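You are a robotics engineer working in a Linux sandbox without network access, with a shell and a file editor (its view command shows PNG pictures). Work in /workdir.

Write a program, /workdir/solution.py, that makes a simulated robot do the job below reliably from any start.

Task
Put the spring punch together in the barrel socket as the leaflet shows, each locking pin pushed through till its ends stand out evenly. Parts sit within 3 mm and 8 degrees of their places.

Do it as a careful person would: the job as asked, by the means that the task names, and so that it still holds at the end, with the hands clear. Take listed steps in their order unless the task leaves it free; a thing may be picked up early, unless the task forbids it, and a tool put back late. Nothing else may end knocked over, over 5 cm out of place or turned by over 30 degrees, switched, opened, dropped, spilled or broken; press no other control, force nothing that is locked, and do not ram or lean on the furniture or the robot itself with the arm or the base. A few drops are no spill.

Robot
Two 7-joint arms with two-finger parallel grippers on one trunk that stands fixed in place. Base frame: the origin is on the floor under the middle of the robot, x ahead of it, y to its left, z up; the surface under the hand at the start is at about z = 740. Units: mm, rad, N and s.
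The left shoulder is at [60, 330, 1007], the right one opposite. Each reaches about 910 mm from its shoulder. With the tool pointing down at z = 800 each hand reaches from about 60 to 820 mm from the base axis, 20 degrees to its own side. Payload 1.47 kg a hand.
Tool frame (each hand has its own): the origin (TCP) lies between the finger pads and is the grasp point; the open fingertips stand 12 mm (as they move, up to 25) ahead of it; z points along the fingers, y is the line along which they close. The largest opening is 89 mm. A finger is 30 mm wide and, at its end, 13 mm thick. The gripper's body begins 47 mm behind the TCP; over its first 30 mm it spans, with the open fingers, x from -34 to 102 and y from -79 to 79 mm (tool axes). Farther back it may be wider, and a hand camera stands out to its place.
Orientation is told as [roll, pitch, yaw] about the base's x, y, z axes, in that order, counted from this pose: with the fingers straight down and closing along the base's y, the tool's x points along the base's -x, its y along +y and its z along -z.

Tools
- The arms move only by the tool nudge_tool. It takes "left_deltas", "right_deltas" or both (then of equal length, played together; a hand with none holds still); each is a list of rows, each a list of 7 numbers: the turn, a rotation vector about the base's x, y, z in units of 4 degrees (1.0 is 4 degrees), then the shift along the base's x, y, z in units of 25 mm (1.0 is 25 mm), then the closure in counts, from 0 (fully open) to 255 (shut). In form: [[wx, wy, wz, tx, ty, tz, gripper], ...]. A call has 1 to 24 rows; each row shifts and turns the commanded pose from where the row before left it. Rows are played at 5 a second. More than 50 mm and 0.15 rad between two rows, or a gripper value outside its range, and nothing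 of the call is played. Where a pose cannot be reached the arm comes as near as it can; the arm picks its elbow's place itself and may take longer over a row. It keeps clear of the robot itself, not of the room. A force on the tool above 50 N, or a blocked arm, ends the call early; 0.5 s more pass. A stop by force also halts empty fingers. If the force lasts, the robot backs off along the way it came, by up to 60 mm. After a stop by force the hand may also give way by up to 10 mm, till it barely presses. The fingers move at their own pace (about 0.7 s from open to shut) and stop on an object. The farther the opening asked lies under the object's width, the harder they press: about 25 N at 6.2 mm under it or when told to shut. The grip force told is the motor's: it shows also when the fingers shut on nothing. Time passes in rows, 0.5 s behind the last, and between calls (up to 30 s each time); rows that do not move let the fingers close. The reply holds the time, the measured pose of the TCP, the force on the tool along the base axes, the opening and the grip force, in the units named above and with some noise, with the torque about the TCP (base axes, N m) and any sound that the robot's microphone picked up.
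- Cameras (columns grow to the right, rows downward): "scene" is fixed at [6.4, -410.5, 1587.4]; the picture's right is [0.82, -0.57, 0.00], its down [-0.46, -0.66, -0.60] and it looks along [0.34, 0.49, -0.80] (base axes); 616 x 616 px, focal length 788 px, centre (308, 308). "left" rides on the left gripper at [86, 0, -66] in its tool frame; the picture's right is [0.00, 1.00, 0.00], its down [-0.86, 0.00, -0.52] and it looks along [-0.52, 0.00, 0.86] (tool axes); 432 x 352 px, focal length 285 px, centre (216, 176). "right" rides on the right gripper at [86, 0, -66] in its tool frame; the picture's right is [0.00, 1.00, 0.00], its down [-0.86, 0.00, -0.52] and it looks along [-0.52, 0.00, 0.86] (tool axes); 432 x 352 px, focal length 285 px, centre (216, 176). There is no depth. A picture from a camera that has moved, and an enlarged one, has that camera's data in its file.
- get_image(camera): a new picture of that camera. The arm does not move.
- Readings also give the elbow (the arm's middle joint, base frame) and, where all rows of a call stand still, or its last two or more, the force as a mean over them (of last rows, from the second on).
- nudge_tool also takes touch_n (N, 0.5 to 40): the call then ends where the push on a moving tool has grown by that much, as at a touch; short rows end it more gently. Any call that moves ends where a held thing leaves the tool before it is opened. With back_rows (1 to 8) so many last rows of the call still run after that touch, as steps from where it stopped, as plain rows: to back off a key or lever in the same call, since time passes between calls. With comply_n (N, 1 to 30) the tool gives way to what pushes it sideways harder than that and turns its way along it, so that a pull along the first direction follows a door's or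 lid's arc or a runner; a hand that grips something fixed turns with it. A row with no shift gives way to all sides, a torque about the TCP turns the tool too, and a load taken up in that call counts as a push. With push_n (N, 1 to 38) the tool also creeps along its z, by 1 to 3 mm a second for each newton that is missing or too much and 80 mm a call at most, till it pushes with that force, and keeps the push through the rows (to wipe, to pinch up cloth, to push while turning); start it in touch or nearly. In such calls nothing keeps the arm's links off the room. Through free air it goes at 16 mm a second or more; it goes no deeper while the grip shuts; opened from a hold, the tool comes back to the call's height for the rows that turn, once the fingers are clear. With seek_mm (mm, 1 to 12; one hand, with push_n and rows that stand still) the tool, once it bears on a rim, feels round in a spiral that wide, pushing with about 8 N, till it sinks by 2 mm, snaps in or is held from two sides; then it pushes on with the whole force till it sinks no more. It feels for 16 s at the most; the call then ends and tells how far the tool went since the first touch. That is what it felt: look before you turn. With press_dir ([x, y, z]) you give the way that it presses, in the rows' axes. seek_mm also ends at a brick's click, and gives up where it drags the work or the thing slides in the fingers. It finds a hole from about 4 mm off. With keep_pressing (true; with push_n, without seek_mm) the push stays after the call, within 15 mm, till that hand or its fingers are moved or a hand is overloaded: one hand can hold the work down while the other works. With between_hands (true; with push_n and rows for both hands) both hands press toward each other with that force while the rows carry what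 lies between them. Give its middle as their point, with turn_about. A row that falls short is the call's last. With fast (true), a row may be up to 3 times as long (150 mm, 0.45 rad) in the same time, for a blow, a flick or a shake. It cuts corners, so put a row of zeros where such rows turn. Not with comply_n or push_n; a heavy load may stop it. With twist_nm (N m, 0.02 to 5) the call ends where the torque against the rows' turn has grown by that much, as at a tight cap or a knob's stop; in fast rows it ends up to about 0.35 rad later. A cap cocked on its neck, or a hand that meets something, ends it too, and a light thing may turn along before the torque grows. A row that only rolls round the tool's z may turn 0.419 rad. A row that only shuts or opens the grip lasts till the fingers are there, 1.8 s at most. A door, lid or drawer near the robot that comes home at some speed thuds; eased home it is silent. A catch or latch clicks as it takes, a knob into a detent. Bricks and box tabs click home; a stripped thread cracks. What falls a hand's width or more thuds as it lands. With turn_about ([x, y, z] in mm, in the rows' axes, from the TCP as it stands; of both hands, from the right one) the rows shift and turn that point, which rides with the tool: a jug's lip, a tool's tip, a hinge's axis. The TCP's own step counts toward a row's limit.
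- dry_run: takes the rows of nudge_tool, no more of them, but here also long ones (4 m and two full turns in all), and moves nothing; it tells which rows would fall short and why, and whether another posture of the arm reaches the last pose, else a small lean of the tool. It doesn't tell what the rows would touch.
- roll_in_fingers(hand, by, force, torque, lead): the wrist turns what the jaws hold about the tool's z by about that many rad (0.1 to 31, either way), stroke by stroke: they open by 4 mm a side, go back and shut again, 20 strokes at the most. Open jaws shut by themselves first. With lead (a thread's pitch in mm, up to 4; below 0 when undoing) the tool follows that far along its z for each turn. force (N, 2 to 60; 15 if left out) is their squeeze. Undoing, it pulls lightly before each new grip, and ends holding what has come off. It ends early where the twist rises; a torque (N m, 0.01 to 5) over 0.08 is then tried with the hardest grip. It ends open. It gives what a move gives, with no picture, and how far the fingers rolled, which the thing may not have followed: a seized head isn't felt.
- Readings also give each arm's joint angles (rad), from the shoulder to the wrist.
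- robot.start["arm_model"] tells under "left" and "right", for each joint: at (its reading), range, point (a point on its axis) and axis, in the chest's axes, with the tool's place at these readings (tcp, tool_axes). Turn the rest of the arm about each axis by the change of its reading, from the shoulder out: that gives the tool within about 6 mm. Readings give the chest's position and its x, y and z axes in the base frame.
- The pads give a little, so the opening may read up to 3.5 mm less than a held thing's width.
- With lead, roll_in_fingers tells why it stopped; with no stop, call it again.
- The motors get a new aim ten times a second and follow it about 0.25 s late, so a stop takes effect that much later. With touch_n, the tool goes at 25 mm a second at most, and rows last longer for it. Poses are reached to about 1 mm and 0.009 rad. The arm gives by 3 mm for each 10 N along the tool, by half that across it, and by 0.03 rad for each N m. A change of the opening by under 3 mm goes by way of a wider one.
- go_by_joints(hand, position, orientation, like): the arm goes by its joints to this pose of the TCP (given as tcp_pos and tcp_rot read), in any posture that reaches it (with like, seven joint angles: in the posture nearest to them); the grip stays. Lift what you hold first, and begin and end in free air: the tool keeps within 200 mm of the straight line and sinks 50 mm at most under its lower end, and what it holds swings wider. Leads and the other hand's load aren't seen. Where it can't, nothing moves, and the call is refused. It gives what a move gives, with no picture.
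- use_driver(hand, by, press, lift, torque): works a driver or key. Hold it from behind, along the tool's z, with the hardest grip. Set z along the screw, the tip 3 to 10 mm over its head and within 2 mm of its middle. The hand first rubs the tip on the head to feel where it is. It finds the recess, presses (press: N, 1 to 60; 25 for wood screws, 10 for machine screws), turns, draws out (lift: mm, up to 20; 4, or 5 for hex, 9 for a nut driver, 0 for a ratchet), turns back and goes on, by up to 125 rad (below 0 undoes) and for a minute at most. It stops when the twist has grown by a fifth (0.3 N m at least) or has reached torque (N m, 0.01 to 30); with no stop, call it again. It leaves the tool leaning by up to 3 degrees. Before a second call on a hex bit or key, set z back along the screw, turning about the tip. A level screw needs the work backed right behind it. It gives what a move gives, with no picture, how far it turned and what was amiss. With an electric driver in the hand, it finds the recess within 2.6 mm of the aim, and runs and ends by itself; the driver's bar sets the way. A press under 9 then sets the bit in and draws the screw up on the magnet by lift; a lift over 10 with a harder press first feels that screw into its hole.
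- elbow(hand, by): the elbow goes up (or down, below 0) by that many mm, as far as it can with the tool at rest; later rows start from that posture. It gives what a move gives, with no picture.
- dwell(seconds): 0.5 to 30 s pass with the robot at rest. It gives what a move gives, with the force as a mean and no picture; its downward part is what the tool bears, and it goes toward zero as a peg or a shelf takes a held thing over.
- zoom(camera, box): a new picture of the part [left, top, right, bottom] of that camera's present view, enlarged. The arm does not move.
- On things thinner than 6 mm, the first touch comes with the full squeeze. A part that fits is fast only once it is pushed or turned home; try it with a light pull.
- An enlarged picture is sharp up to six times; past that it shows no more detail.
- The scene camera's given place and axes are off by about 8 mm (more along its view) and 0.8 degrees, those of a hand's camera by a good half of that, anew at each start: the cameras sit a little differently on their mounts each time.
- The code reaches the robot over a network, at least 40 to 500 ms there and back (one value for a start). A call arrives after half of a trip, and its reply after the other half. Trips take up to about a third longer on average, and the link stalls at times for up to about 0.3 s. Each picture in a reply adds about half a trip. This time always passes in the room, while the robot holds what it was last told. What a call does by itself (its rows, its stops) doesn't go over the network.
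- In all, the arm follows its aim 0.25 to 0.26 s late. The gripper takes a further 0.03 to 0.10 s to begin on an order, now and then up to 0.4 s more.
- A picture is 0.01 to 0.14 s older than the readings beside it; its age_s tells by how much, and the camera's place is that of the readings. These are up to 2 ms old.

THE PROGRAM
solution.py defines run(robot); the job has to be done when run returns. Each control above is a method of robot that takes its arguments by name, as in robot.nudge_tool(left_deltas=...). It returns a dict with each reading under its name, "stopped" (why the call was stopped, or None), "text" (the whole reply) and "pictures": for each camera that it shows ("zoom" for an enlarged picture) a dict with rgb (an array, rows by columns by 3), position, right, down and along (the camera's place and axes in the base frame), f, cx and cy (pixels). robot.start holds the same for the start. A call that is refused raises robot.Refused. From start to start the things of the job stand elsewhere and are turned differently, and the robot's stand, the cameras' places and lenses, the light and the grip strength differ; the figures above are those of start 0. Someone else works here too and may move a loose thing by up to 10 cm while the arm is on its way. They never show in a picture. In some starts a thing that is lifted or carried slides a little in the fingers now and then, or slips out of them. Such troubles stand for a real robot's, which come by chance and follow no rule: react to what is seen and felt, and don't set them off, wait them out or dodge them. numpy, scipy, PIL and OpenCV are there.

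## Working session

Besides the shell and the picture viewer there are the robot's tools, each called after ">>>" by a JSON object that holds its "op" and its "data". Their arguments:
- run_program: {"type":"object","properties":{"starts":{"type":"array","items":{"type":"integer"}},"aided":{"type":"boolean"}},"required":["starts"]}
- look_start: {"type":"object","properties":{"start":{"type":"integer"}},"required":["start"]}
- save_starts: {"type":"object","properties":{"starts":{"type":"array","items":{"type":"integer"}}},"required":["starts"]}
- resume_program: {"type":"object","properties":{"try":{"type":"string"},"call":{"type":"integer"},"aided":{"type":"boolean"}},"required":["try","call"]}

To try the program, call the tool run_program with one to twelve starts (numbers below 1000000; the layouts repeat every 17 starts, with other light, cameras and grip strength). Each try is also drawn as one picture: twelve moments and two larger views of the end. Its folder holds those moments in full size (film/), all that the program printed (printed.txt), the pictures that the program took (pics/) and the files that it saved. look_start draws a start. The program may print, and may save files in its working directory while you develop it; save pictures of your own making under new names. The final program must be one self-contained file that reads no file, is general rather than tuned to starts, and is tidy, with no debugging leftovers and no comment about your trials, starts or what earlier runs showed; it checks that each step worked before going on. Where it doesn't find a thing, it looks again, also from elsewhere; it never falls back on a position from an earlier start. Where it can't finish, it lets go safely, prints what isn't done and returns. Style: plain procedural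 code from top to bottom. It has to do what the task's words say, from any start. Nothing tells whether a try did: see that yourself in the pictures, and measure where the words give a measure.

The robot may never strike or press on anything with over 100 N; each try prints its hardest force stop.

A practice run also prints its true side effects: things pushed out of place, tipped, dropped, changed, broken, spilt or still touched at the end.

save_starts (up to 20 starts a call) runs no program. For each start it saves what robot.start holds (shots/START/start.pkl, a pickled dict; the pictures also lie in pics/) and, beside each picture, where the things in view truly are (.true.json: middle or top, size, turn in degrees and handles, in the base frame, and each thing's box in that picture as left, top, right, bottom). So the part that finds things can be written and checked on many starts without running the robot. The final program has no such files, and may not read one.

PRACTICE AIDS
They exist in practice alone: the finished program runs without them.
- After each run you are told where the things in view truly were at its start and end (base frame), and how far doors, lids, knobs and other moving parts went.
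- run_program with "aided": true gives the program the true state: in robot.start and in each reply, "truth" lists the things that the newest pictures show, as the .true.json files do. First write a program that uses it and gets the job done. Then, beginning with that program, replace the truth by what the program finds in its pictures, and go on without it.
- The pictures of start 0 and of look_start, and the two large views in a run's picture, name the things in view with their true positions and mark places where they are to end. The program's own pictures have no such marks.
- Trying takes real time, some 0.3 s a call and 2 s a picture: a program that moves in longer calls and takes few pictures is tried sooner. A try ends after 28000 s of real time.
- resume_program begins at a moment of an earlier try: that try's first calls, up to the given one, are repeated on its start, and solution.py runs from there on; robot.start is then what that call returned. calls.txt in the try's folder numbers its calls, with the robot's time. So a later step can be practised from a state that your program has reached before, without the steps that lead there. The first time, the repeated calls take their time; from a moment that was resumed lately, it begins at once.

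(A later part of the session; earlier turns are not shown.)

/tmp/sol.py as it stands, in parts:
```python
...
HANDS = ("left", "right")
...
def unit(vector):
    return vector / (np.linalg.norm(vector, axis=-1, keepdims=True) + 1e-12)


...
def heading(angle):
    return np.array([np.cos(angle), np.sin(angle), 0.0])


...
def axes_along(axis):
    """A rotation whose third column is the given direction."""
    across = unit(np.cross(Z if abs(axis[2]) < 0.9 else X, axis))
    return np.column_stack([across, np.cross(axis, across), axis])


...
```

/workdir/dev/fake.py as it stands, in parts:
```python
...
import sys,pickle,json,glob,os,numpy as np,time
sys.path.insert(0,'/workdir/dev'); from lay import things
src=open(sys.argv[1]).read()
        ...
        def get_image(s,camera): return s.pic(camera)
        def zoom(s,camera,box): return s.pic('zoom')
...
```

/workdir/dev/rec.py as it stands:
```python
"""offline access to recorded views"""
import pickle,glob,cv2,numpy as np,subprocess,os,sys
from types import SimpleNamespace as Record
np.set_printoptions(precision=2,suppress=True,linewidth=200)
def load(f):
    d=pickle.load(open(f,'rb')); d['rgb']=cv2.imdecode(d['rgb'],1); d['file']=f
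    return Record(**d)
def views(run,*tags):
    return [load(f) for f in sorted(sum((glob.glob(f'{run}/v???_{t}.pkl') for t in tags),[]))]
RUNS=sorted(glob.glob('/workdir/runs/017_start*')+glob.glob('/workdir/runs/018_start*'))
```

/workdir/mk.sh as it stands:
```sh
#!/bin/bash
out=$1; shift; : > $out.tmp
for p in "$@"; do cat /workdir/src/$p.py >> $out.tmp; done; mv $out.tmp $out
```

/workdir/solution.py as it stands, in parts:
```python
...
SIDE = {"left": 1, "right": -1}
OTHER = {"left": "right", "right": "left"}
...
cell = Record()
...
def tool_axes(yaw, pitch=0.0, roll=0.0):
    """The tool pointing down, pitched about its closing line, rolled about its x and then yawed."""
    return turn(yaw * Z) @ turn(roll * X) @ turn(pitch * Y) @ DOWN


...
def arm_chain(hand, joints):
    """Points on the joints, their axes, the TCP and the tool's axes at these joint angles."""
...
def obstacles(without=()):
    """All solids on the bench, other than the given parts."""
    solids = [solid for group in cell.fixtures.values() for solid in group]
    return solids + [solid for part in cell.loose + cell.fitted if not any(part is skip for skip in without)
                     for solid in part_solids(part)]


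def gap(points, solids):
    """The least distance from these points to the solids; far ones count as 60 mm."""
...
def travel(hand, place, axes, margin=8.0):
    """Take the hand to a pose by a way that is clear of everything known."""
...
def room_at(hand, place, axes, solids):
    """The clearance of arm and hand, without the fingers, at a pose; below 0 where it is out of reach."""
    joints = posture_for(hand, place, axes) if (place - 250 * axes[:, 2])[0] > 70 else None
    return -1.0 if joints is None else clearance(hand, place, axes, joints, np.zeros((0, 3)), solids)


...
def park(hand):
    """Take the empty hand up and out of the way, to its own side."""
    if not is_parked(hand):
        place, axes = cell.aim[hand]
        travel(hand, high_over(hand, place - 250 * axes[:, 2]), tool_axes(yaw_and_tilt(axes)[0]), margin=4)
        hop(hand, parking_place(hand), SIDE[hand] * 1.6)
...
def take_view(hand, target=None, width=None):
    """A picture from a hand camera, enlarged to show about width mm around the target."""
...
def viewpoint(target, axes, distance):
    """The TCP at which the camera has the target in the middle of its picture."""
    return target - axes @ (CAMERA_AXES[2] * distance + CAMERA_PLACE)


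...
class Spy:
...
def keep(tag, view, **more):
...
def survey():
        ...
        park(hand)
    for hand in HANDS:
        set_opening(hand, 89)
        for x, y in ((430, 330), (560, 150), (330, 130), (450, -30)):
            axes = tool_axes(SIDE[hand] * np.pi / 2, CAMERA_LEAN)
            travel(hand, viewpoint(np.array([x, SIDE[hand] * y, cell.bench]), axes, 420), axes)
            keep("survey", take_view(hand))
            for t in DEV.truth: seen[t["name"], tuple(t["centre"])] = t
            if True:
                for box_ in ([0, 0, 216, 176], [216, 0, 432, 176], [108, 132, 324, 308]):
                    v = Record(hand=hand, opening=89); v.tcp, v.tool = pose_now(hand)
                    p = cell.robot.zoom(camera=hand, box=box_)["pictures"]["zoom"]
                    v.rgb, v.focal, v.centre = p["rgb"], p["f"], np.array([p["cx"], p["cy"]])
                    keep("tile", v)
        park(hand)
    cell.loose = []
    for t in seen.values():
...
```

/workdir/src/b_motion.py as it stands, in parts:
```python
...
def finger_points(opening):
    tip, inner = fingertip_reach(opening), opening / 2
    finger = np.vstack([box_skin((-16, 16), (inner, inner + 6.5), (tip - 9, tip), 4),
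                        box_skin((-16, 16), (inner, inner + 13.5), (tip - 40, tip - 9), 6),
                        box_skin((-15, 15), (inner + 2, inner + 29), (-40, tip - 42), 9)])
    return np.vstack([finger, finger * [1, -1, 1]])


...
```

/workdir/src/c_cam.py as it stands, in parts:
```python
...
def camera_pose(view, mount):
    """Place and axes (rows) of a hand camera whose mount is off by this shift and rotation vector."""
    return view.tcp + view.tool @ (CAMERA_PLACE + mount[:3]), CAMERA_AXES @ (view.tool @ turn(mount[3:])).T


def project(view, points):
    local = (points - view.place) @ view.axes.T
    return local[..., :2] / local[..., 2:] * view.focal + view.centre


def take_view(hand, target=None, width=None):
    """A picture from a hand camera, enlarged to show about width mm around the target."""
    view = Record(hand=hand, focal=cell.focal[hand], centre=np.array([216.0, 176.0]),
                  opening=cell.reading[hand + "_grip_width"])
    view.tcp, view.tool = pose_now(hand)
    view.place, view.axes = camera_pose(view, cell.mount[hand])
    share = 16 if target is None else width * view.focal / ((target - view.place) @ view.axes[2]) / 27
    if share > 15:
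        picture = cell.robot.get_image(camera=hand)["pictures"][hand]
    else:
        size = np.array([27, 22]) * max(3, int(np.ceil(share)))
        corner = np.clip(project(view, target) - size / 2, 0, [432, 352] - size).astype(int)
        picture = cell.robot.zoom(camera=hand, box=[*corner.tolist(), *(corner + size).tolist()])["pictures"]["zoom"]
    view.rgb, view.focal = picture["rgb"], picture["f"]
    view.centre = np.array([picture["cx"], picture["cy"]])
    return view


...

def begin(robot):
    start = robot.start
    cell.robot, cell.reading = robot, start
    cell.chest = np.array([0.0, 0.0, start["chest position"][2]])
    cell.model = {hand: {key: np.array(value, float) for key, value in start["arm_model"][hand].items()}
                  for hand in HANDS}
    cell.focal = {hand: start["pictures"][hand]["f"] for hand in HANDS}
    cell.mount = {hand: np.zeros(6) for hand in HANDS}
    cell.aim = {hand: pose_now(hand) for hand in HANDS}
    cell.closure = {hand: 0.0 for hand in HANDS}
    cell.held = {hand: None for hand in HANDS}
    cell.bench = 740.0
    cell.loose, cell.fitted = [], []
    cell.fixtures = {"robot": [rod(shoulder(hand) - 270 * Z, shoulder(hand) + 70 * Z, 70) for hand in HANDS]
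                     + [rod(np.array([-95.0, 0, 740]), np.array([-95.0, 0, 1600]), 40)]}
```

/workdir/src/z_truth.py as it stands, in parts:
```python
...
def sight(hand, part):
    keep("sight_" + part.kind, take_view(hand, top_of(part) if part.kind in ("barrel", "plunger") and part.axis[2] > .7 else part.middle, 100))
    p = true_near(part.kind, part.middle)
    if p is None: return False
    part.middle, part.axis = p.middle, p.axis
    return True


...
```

View /tmp/a.png

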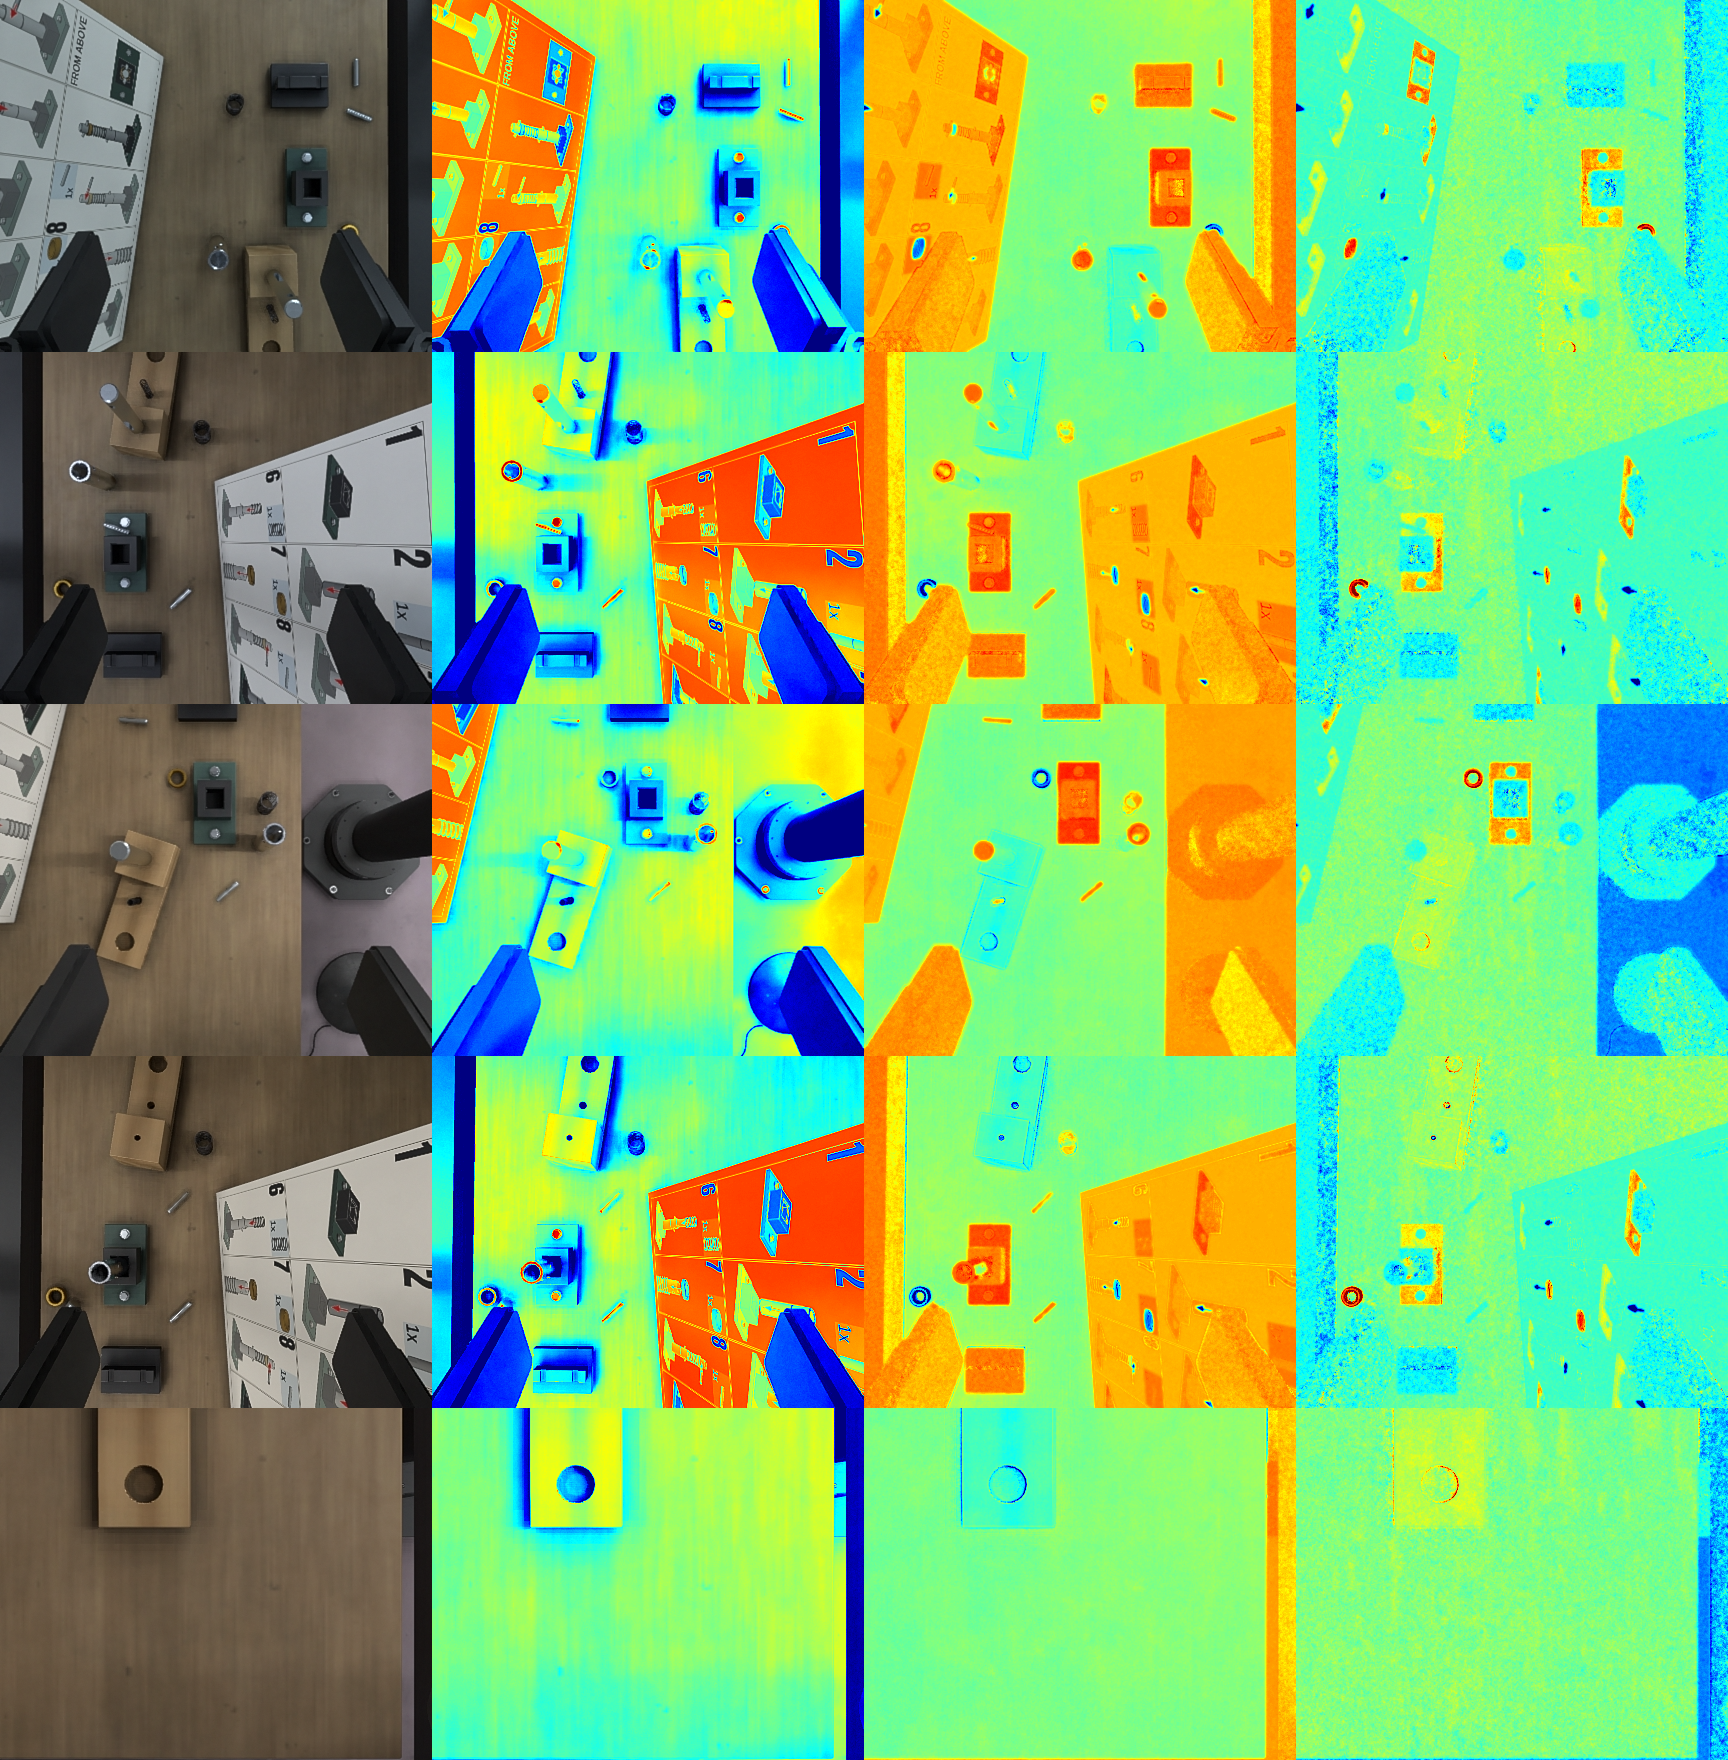

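```bash
cd /workdir && python3 - <<'E'
s=open('src/c_cam.py').read()
s=s[:s.index('def begin(robot):')]
s=s.replace('''    view.centre = np.array([picture["cx"], picture["cy"]])
    return view
''','''    view.centre = np.array([picture["cx"], picture["cy"]])
    return develop(view)
''')
open('src/c_cam_old.py','w').write(open('src/c_cam.py').read())
E
cat > src/d_fit.py <<'E'
# ---------------------------------------------------------------- what the pixels are made of

def ramp(values, low, high):
    return np.clip((values - low) / (high - low), 0, 1)


def develop(view):
    """Give a picture its shades: how much each pixel looks like steel, brass and so on, against the wood."""
    red, green, blue = np.moveaxis(np.log(view.rgb.astype(np.float32) + 10), 2, 0)
    tones = np.dstack([(red + green + blue) / 3, blue - red, green - (red + blue) / 2])
    lit = cv2.blur(tones, (5, 5))[::4, ::4].reshape(-1, 3)
    lit = lit[lit[:, 0] >= np.percentile(lit[:, 0], 30)]
    wood = np.median(lit[lit[:, 1] <= np.percentile(lit[:, 1], 25)], axis=0)
    for _ in range(3):
        wood = np.median(lit[np.abs(lit[:, 1] - wood[1]) < 0.08], axis=0)
    light, blue, green = np.moveaxis(tones - wood, 2, 0)
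    grey = ramp(blue, 0.03, 0.38)
    view.shades = {"grey": grey, "steel": grey * ramp(light, -0.7, -0.1), "black": grey * ramp(light, 0.1, -0.4),
                   "paper": grey * ramp(light, 0.2, 0.6), "brass": ramp(blue, -0.1, -0.5),
                   "pine": ramp(blue, 0.0, -0.12), "green": grey * ramp(green, -0.04, 0.08),
                   "ungreen": ramp(green, 0.1, -0.06), "dim": -light, "light": light, "blue": blue}
    view.hidden = np.zeros(light.shape, np.float32)
    for finger in np.split(finger_points(view.opening), 2):
        hide(view, view.tcp + finger @ view.tool.T)
    return view


def hide(view, points):
    """Leave out of account what lies behind the hull of these points."""
    points = points[(points - view.place) @ view.axes[2] > 15]
    if len(points) > 2:
        cv2.fillConvexPoly(view.hidden, cv2.convexHull(project(view, points).astype(np.int32)), 1.0)


def sample(picture, pixels, outside=0.0):
    pixels = (pixels - 0.5).astype(np.float32)
    return cv2.remap(picture, pixels[..., 0], pixels[..., 1], cv2.INTER_LINEAR,
                     borderMode=cv2.BORDER_CONSTANT, borderValue=outside)


# ---------------------------------------------------------------- outlines
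# An outline is a list of edges: the shade that lies inside, points, and the ways out of the shape there.

def ring_edge(shade, centre, axis, radius, count=32):
    """A circle; with a radius below 0 the shade lies outside it."""
    angles = np.arange(count) * 2 * np.pi / count
    out = np.column_stack([np.cos(angles), np.sin(angles)]) @ axes_along(axis)[:, :2].T
    return shade, centre + radius * out, out, np.cross(axis, out)


def line_edge(shade, start, end, out, count=12):
    points = start + (end - start) * ((np.arange(count)[:, None] + 1) / (count + 1))
    return shade, points, np.tile(out, (count, 1)), np.tile(unit(end - start), (count, 1))


def box_outline(shade, foot, axis, size, eye):
    """The silhouette of a level box with this middle of its foot: each side shows its lower or upper edge."""
    edges = []
    for out, depth, width in ((axis, *size[:2]), (np.cross(Z, axis), size[1], size[0])):
        for way in (out, -out):
            middle = foot + way * depth / 2
            middle = middle + size[2] * Z * ((eye - middle) @ way < 0)
            edges.append(line_edge(shade, middle - np.cross(Z, way) * width / 2, middle + np.cross(Z, way) * width / 2, way))
    return edges


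def socket_outline(foot, axis, eye):
    return (box_outline("grey", foot, axis, PLATE, eye)
            + box_outline("ungreen", foot + PLATE[2] * Z, axis, BLOCK, eye))


# ---------------------------------------------------------------- fitting outlines to pictures

def trace(outline, view):
    """The outline in the picture: its pixels, the ways out there, and the pixels that a mm takes."""
    points, out, along = (np.vstack([edge[column] for edge in outline]) for column in (1, 2, 3))
    pixels = project(view, points)
    normals = unit(project(view, points + 0.1 * along) - pixels)[:, ::-1] * [1, -1]
    normals *= np.sign(np.sum((project(view, points + 0.1 * out) - pixels) * normals, axis=1, keepdims=True))
    return pixels, normals, view.focal / np.maximum((points - view.place) @ view.axes[2], 10)


def cross_sections(outline, view, offsets):
    """The shades at these offsets in mm across the outline, and whether each of its points is in sight."""
    pixels, normals, scale = trace(outline, view)
    places = pixels[:, None] + normals[:, None] * (scale[:, None] * offsets)[..., None]
    cuts = np.cumsum([len(edge[1]) for edge in outline])[:-1]
    shades = np.vstack([sample(view.shades[edge[0]], piece) for edge, piece in zip(outline, np.split(places, cuts))])
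    return shades, sample(view.hidden, places, 1.0) < 0.01, pixels, normals / scale[:, None]


def fit(model, views, guess, spread, reaches):
    """The values, within about their spread of the guess, at which the model's outline lies on the edges.

    model(values, view) gives the outline; reaches tell how far from it, in mm, each round looks."""
    spread = np.asarray(spread, float)
    moves = np.diag(spread)[spread > 0]
    offsets = np.linspace(-1.5, 1.5, 49)
    known = np.zeros(len(moves))
    for reach in reaches:
        values = guess + known @ moves
        edges, slopes = [], []
        for view in views:
            shades, clear, pixels, across = cross_sections(model(values, view), view, offsets * reach)
            blur = max(2.0, 0.8 * np.linalg.norm(across, axis=1).mean() / (reach / 16))
            steps = -ndimage.gaussian_filter1d(shades, blur, axis=1, order=1, mode="nearest") * blur * 2.5
            edges.append(np.maximum(steps, 0) * ndimage.minimum_filter1d(clear, 2 * int(blur) + 3, axis=1))
            slopes.append(np.column_stack([np.sum((project(view, np.vstack([edge[1] for edge in model(
                values + 1e-3 * move, view)])) - pixels) * across, axis=1) * 1e3 / reach for move in moves]))
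        edges, slopes = np.vstack(edges), np.vstack(slopes)
        step = np.zeros(len(moves))
        if reach > 2.5:
            trials = np.random.default_rng(0).normal(size=(1500, len(moves)))
            trials *= np.minimum(1, 0.6 / (np.abs(slopes).max(axis=0) + 1e-9)) * np.linspace(0, 1, 1500)[:, None]
            index = np.clip(np.round(trials @ slopes.T * 16 + 24), 0, 48).astype(int)
            support = edges[np.arange(len(edges)), index].sum(axis=1)
            step = trials[np.argmax(support * (1 - 0.01 * np.sum((known + trials) ** 2, axis=1)))]
        for window in (0.3, 0.2, 0.2, 0.15):
            near = edges ** 2 * np.exp(-0.5 * ((offsets - (slopes @ step)[:, None]) / window) ** 2)
            strength = near.sum(axis=1) + 1e-9
            weight = np.sqrt(np.minimum(strength, 2)) * TRUST
            step = np.linalg.solve(slopes.T @ (slopes * weight[:, None]) + np.eye(len(moves)),
                                   slopes.T @ (weight * (near @ offsets) / strength) - known)
        known = known + step
    model(guess + known @ moves, views[0])
    return guess + known @ moves


TRUST = 3.0
PLATE, BLOCK = (116.6, 60, 8), (50.8, 46, 22)
E
cat > dev/off.py <<'E'
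"""load the program's parts offline"""
import sys; sys.path.insert(0,'/workdir/dev')
from rec import *
def program(*parts):
    g={}
    for p in parts: exec(compile(open(f'/workdir/src/{p}.py').read(),f'/workdir/src/{p}.py','exec'),g)
    return g
from PIL import Image, ImageDraw
def overlay(g,view,outlines,scale=1,gamma=0.8,text=''):
    im=cv2.resize(((view.rgb/255.)**gamma*255).astype(np.uint8),None,fx=scale,fy=scale,interpolation=cv2.INTER_CUBIC)
    for o,col in zip(outlines,[(255,0,0),(0,255,0),(0,255,255),(255,0,255),(255,255,0)]*9):
        for e in o:
            for p in g['project'](view,e[1]):
                if np.all(np.abs(p)<3000): cv2.circle(im,(int(p[0]*scale*16-8),int(p[1]*scale*16-8)),14,col,-1,cv2.LINE_AA,4)
    cv2.putText(im,text or view.file[-38:-4],(3,12),0,0.4,(255,255,0),1)
    return im
def sheet(ims,cols,out='/tmp/a.png'):
    h=max(i.shape[0] for i in ims); w=max(i.shape[1] for i in ims)
    W=np.zeros((h*((len(ims)+cols-1)//cols),w*cols,3),np.uint8)
    for k,i in enumerate(ims): W[k//cols*h:k//cols*h+i.shape[0],k%cols*w:k%cols*w+i.shape[1]]=i
    Image.fromarray(W).save(out)
E
cat > /tmp/t3.py <<'E'
from off import *
import time
g=program('a_head','b_motion','c_cam','d_fit'); globals().update({k:v for k,v in g.items() if k[0]!='_'})
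ims=[]
for run in RUNS[::3]:
  for hand in HANDS:
    V=[v for v in views(run,'cal') if v.hand==hand]
    for v in V: v.place,v.axes=camera_pose(v,np.zeros(6)); develop(v)
    s=V[0].socket
    def model(x,view):
        view.place,view.axes=camera_pose(view,x[:6])
        g['PLATE']=x[10:13]; g['BLOCK']=x[13:16]
        return socket_outline(x[6:9],heading(x[9]),view.place)
    x0=np.array([0,0,0,0,0,0,*s,np.pi/2,116.6,60,8,50.8,46,22])
    t=time.time()
    x=fit(model,V,x0,[4,4,4,.01,.01,.01,3,3,3,.03,0,0,0,0,0,0],(12,8,5,3,1.5))
    x1=fit(model,V,x,[4,4,4,.01,.01,.01,3,3,3,.03,2,2,2,2,2,2],(1.5,1.5,1))
    print(run[-8:],hand[0],len(V),x[:3],x[3:6]*1e3,x[6:9]-s,round(np.degrees(x[9]),2),'|',x1[6:9]-s,x1[10:],round(time.time()-t,1))
    ims.append(overlay(g,V[1],[model(x,V[1])]))
sheet(ims,4)
E
cd dev && OMP_NUM_THREADS=1 PYTHONPATH=/workdir/dev timeout 500 python3 /tmp/t3.py
```

```text
Traceback (most recent call last):
  File "/tmp/t3.py", line 1, in <module>
    from off import *
  File "/workdir/dev/off.py", line 3, in <module>
    from rec import *
  File "/workdir/dev/rec.py", line 2, in <module>
    import pickle,glob,cv2,numpy as np,subprocess,os,sys
ModuleNotFoundError: No module named 'cv2'
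```

View /tmp/a.png

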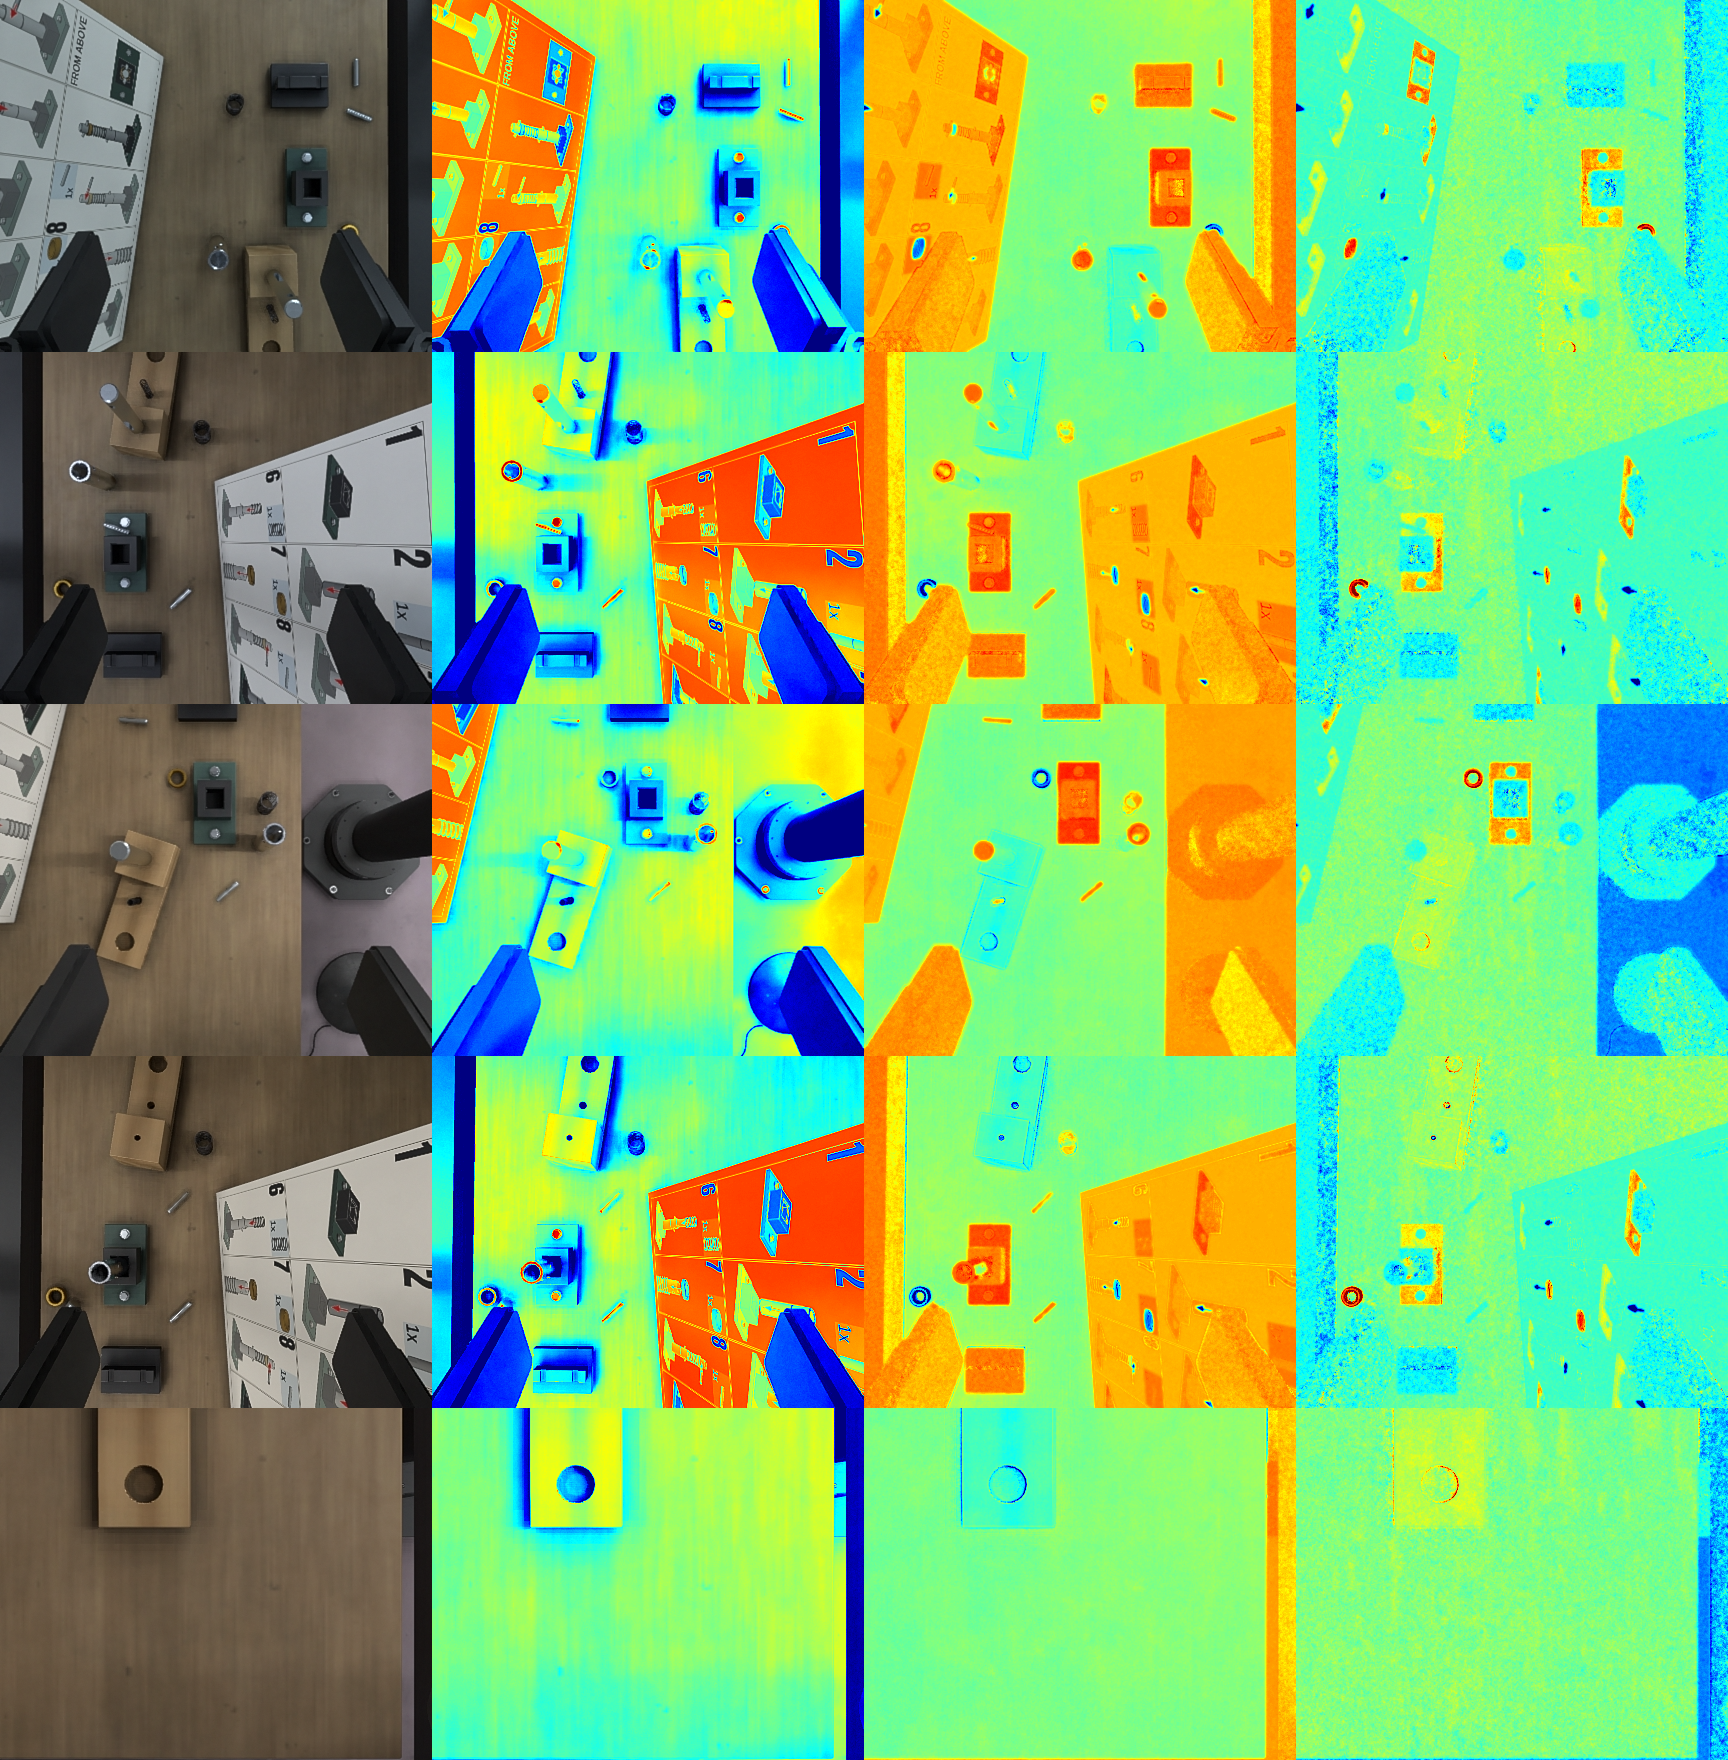

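```bash
cd /workdir && cat > py <<'E'
#!/bin/bash
OMP_NUM_THREADS=1 OPENBLAS_NUM_THREADS=1 PYTHONPATH=$PYTHONPATH:/workdir/dev timeout ${T:-560} python3 "$@"
E
chmod +x py; ./py /tmp/t3.py
```

```text
7_start0 l 7 [ 3.25 -0.24 -8.23] [-8.53 -0.03 -1.15] [-0.25 -0.02  2.07] 90.01 | [-0.21  0.    2.36] [115.62  60.3    7.62  49.8   46.16  21.89] 0.8
7_start0 r 7 [-2.23  0.3  -6.05] [ 3.81 -3.34  1.9 ] [-0.18 -0.78  0.57] 89.78 | [-0.21 -0.82  1.98] [116.18  60.26   5.85  49.78  45.93  22.39] 0.7
7_start3 l 7 [ 5.41  1.87 -1.57] [ 0.96 -7.82 12.54] [-0.49 -0.32  0.98] 89.7 | [-0.48 -0.33  1.67] [116.62  60.44   7.25  49.85  46.31  21.92] 0.7
7_start3 r 7 [-0.01  0.78  0.54] [-6.34 -2.81 -4.74] [-0.56 -0.71  0.62] 90.29 | [-0.58 -0.78  2.31] [115.97  60.05   5.58  49.48  45.92  22.42] 0.7
start106 l 7 [ 0.5  -1.1  -7.72] [-4.23  3.09 -0.67] [-0.27 -0.78  0.  ] 89.85 | [-0.31 -0.79  1.51] [115.85  60.11   6.13  49.87  45.98  22.34] 0.8
start106 r 7 [ 6.89  2.91 -6.77] [ 0.43 -3.31 -1.58] [-0.32 -0.6  -0.33] 89.7 | [-0.35 -0.65  0.79] [116.56  60.17   6.7   50.    46.08  22.34] 0.8
start110 l 7 [ 2.29 -1.36  4.48] [ 10.77 -11.32   7.31] [-0.34 -0.51 -1.29] 90.12 | [-0.3  -0.51 -0.83] [117.22  60.56   7.11  50.08  46.37  22.07] 0.7
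start110 r 7 [ 0.69 -0.25  1.26] [  1.48 -15.54   2.12] [-0.32 -0.34  0.66] 89.96 | [-0.35 -0.31  1.49] [116.71  60.35   6.89  50.6   46.28  21.4 ] 0.8
start113 l 7 [ 2.64  2.99 -2.06] [ 2.51 -0.55 -4.58] [-0.16 -0.93  0.84] 90.38 | [-0.14 -0.92  1.4 ] [116.08  59.96   6.99  49.87  45.86  22.06] 0.7
start113 r 7 [-2.78 -1.86 -0.96] [ 7.67 -7.19 14.41] [-0.79 -0.8   0.22] 89.61 | [-0.81 -0.84  0.94] [116.14  60.09   7.07  49.64  46.    22.29] 0.7
start116 l 7 [-2.47 -4.83  6.65] [ 3.36 -6.15 -3.94] [-0.26 -0.19  1.54] 90.12 | [-0.25 -0.11  1.46] [117.12  60.7    7.72  49.72  46.57  22.11] 0.7
start116 r 7 [ 6.89 -0.72 -2.77] [-8.89 -2.77 -5.58] [ 0.03 -0.21  1.29] 90.27 | [ 0.03 -0.26  2.62] [116.07  60.1    6.22  49.58  45.95  22.22] 0.7
```

```bash
cd /workdir && cat > /tmp/t3.py <<'E'
from off import *
import time
g=program('a_head','b_motion','c_cam','d_fit'); globals().update({k:v for k,v in g.items() if k[0]!='_'})
ims=[];D=[]
for run in RUNS[::2]:
  for hand in HANDS:
    V=[v for v in views(run,'cal') if v.hand==hand]
    for v in V: v.place,v.axes=camera_pose(v,np.zeros(6)); develop(v); v.f0=v.focal
    s=np.round(V[0].socket)
    def model(x,view):
        view.place,view.axes=camera_pose(view,x[:6]); view.focal=view.f0*(1+x[16])
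        g['PLATE']=x[10:13]; g['BLOCK']=x[13:16]
        return socket_outline(x[6:9],heading(x[9]),view.place)
    x0=np.array([0,0,0,0,0,0,*s,np.pi/2,116,60,8,50,46,22,0])
    x=fit(model,V,x0,[4,4,4,.01,.01,.01,3,3,0,.03,0,0,0,0,0,0,0],(12,8,5,3,1.5))
    x1=fit(model,V,x,[4,4,4,.01,.01,.01,3,3,0,.03,2,2,2,2,2,2,0.0],(1.5,1.5,1))
    x2=fit(model,V,x,[4,4,4,.01,.01,.01,3,3,0,.03,0,0,0,0,0,0,0.01],(1.5,1.5,1))
    res=[]
    for v in V:
        model(x1,v); m=lambda y,view: socket_outline(x1[6:9]+y[:3]@v.axes,heading(x1[9]+y[3]),view.place)
        res.append(fit(m,[v],np.zeros(4),[2,2,4,.03],(1.5,1)))
    res=np.array(res)
    print(run[-8:],hand[0],x[:3],x[3:6]*1e3,x[6:8]-s[:2],round(np.degrees(x[9]),2),'| f',round(x2[16]*1e3,1),x1[10:16],'res',np.sqrt((res**2).mean(0))*[1,1,1,1e3])
    D.append(x1[10:16])
    ims.append(overlay(g,V[len(ims)%len(V)],[model(x,V[len(ims)%len(V)])]))
print(np.mean(D,0),np.std(D,0))
sheet(ims[:12],4)
E
./py /tmp/t3.py
```

```text
7_start0 l [ 1.68  0.06 -6.39] [-8.18  6.11  1.5 ] [0.27 0.38] 89.95 | f -7.2 [114.99  60.06   9.31  49.4   46.17  21.74] res [0.65 0.33 1.34 3.3 ]
7_start0 r [-3.03  0.14 -4.99] [ 3.25 -1.27  1.46] [ 0.17 -0.41] 89.79 | f -7.4 [115.7   59.95   7.54  49.69  45.91  22.12] res [0.23 0.21 0.87 1.17]
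7_start2 l [-3.29  3.04  2.52] [-9.15  0.35  4.41] [ 0.12 -0.47] 89.45 | f -7.3 [115.56  59.73   8.37  49.13  45.79  22.18] res [0.52 0.33 0.69 2.62]
7_start2 r [-0.58  4.87 -2.59] [ 4.   -3.98  3.98] [0.14 0.08] 89.95 | f -1.0 [116.54  60.2    7.37  49.82  46.17  22.2 ] res [0.31 0.26 0.58 1.58]
7_start5 l [ 0.89 -3.7   4.31] [ 3.53 -0.81  9.75] [ 0.17 -0.33] 89.68 | f -7.6 [115.36  59.5    8.01  49.46  45.72  21.69] res [0.06 0.74 0.69 2.01]
7_start5 r [ 7.09 -1.02 -5.84] [-0.89 -5.68  3.69] [-0.15  0.24] 89.97 | f -0.7 [116.55  60.13   7.39  49.93  46.15  22.02] res [0.1  0.39 1.11 1.45]
start106 l [-0.04 -1.12 -6.94] [-4.27  3.68 -0.89] [ 0.02 -0.4 ] 89.87 | f 0.2 [116.11  60.15   7.69  49.96  46.14  22.18] res [0.15 0.27 0.75 1.7 ]
start106 r [ 6.56  2.83 -6.19] [ 0.06 -3.74 -1.38] [-0.06 -0.24] 89.69 | f -5.1 [116.19  59.97   7.34  49.83  45.94  22.27] res [0.24 0.3  0.9  1.83]
start109 l [ 0.03  0.37 -1.23] [ 0.17 -0.73 -9.85] [0.15 0.07] 90.37 | f -4.2 [115.28  59.83   9.98  49.54  45.92  21.91] res [0.39 0.29 1.05 2.09]
start109 r [2.78 1.17 2.51] [ 1.48 -6.15 -8.45] [ 0.35 -0.07] 90.74 | f -8.0 [115.39  59.65   8.21  49.6   45.88  21.65] res [0.21 0.27 0.75 2.99]
start111 l [0.58 2.78 1.57] [-1.93  1.47  0.93] [ 0.15 -0.47] 90.49 | f -4.2 [115.46  59.73  10.01  49.42  45.95  22.04] res [0.38 0.26 1.08 1.54]
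start111 r [  1.8    7.54 -12.74] [-12.1   -3.44  -6.35] [0.4  0.04] 89.83 | f 0.6 [116.3   60.21   8.71  49.83  46.24  22.25] res [0.15 0.31 1.63 1.01]
start113 l [ 1.61  3.05 -0.84] [ 3.2   2.4  -4.93] [ 0.22 -0.52] 90.4 | f -7.4 [115.58  59.61   7.73  49.61  45.7   22.02] res [0.17 0.36 1.12 1.72]
start113 r [-3.08 -1.88  0.13] [ 7.35 -7.85 14.83] [-0.48 -0.42] 89.58 | f -1.1 [116.21  60.05   7.85  49.68  46.06  22.2 ] res [0.29 0.19 0.84 1.6 ]
start115 l [ 9.4   4.22 -4.27] [-6.81 -5.44 -6.2 ] [-0.04 -0.31] 90.22 | f -2.5 [116.33  60.32   7.56  49.85  46.24  21.95] res [0.26 0.1  0.78 2.04]
start115 r [0.8  2.39 5.45] [ 4.2  -8.31  3.2 ] [ 0.05 -0.5 ] 90.1 | f 4.1 [116.41  60.29   5.91  50.    46.27  22.16] res [0.18 0.35 0.58 1.74]
start117 l [ 1.48  2.18 -2.7 ] [ 0.74  9.06 10.74] [-0.07 -0.19] 89.67 | f -6.9 [115.46  59.7    8.42  49.42  45.76  22.19] res [0.2  0.34 0.6  1.65]
start117 r [ 2.57 -3.84  2.08] [ 4.41 -5.4  -7.16] [0.1  0.16] 90.34 | f 0.6 [116.63  60.36   7.15  49.99  46.21  22.25] res [0.13 0.19 0.83 1.03]
[115.89  59.97   8.03  49.68  46.01  22.06] [0.5  0.26 0.98 0.24 0.19 0.19]
```

View /tmp/a.png

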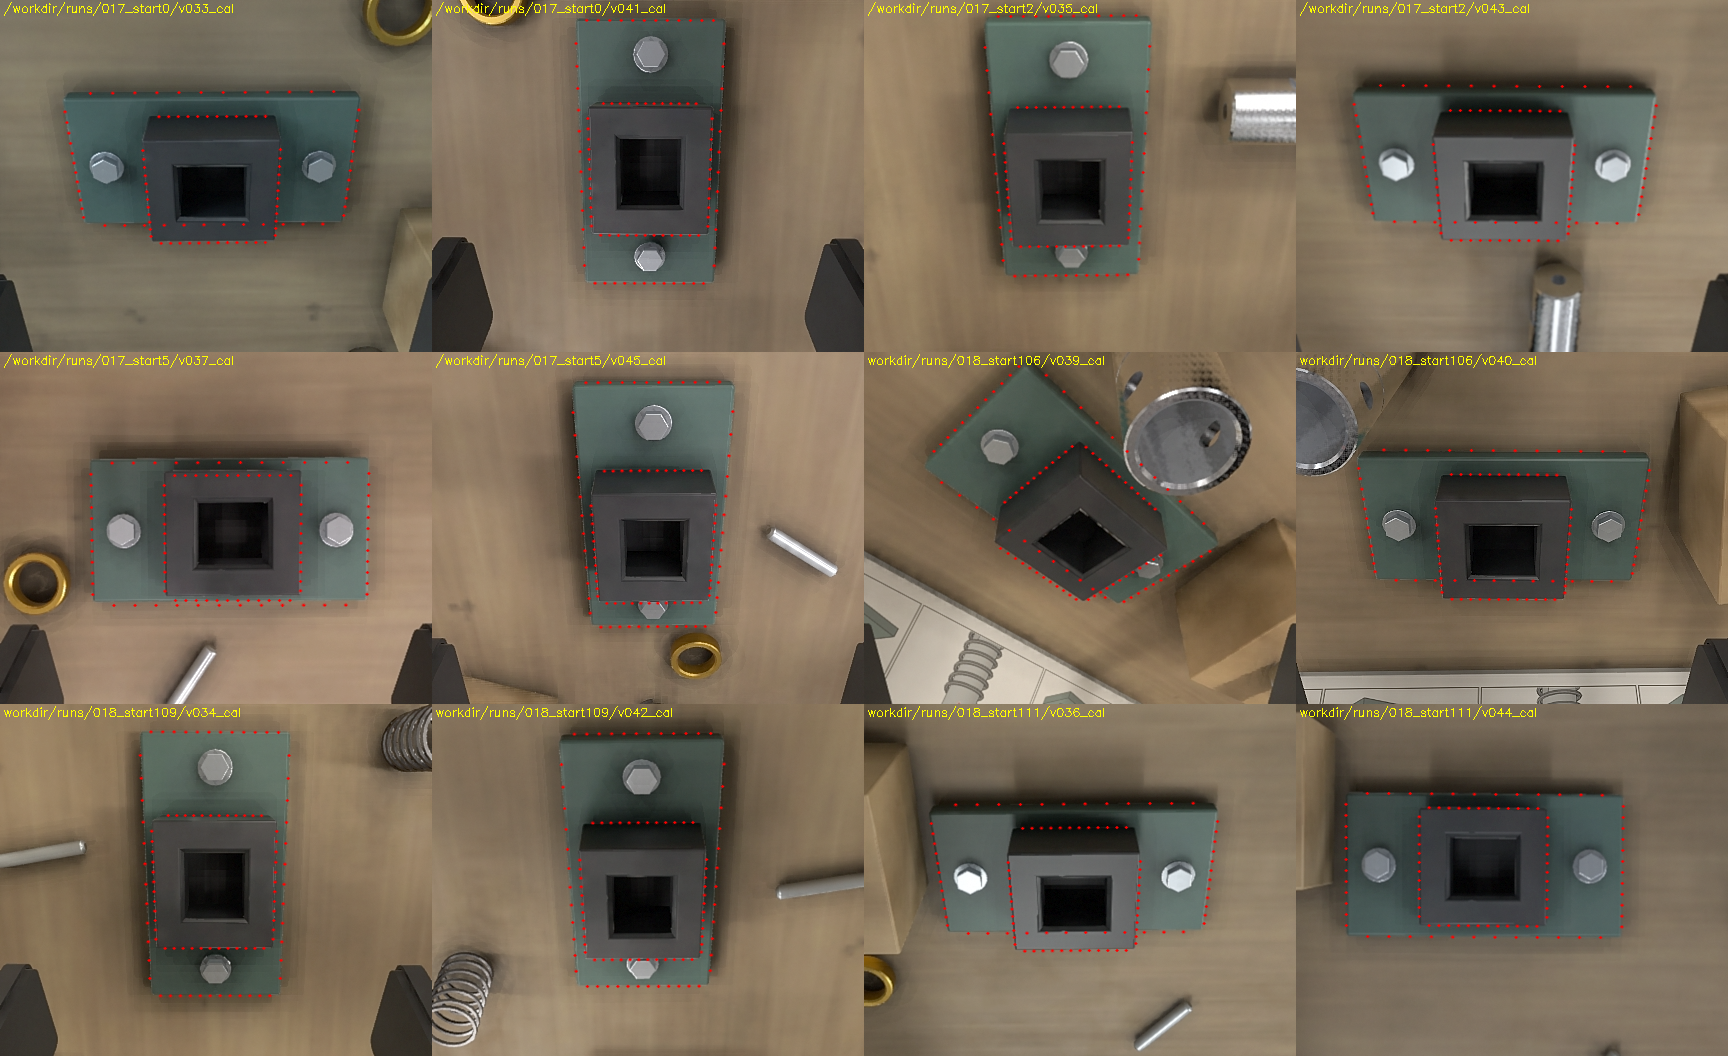

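```bash
cd /workdir && cat > src/x_exp.py <<'E'

def run(robot):
    begin(Spy(robot))
    survey()
    target = cell.socket + 15 * Z
    for hand in HANDS:
        park(OTHER[hand])
        for yaw, pitch, roll, dist in ((0, 0, 0, 200), (1.57, 0.3, 0, 170), (1.57, 0, 0, 260), (3.14, 0, 0, 200), (3.14, 0.5, 0, 170), (4.71, 0, 0, 200), (3.14, 0.5, 0, 170), (1.57, 0.3, 0.8, 200), (1.57, 0.3, -0.8, 200),
                                       (1.57, 0.3, 0, 170), (0.8, -0.2, 0, 200), (0, 0, 0, 200)):
            axes = tool_axes(SIDE[hand] * yaw, pitch, roll)
            for extra in (0, 40, 80, 130):
                place = viewpoint(target, axes, dist + extra)
                if room_at(hand, place, axes, obstacles()) > 15 and gap(place + finger_points(89) @ axes.T, obstacles()) > 15:
                    try:
                        travel(hand, place, axes)
                    except Setback as e:
                        print("cal", e); break
                    log = [{k: v for k, v in cell.reading.items() if k.startswith(hand) or k == "time_s"}]
                    keep("t0", take_view(hand, target, 170))
                    for k in range(8):
                        cell.reading = robot.dwell(seconds=0.5)
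                        log.append({k: v for k, v in cell.reading.items() if k.startswith(hand) or k == "time_s"})
                    keep("t1", take_view(hand, target, 170), log=log, fk=[arm_chain(hand, np.array(r[hand + "_joint angles"]))[2:] for r in log])
                    break
    r = robot.zoom(camera="left", box=[0, 0, 216, 176])
    print(list(r), list(r["pictures"]["zoom"]), r["text"])
    r = robot.get_image(camera="left")
    print(list(r), r["text"])
E
./mk.sh solution.py a_head b_motion c_cam e_act z_truth x_exp; sed -i 's/            if True:/            if False:/' solution.py
```

```text
(no output)
```

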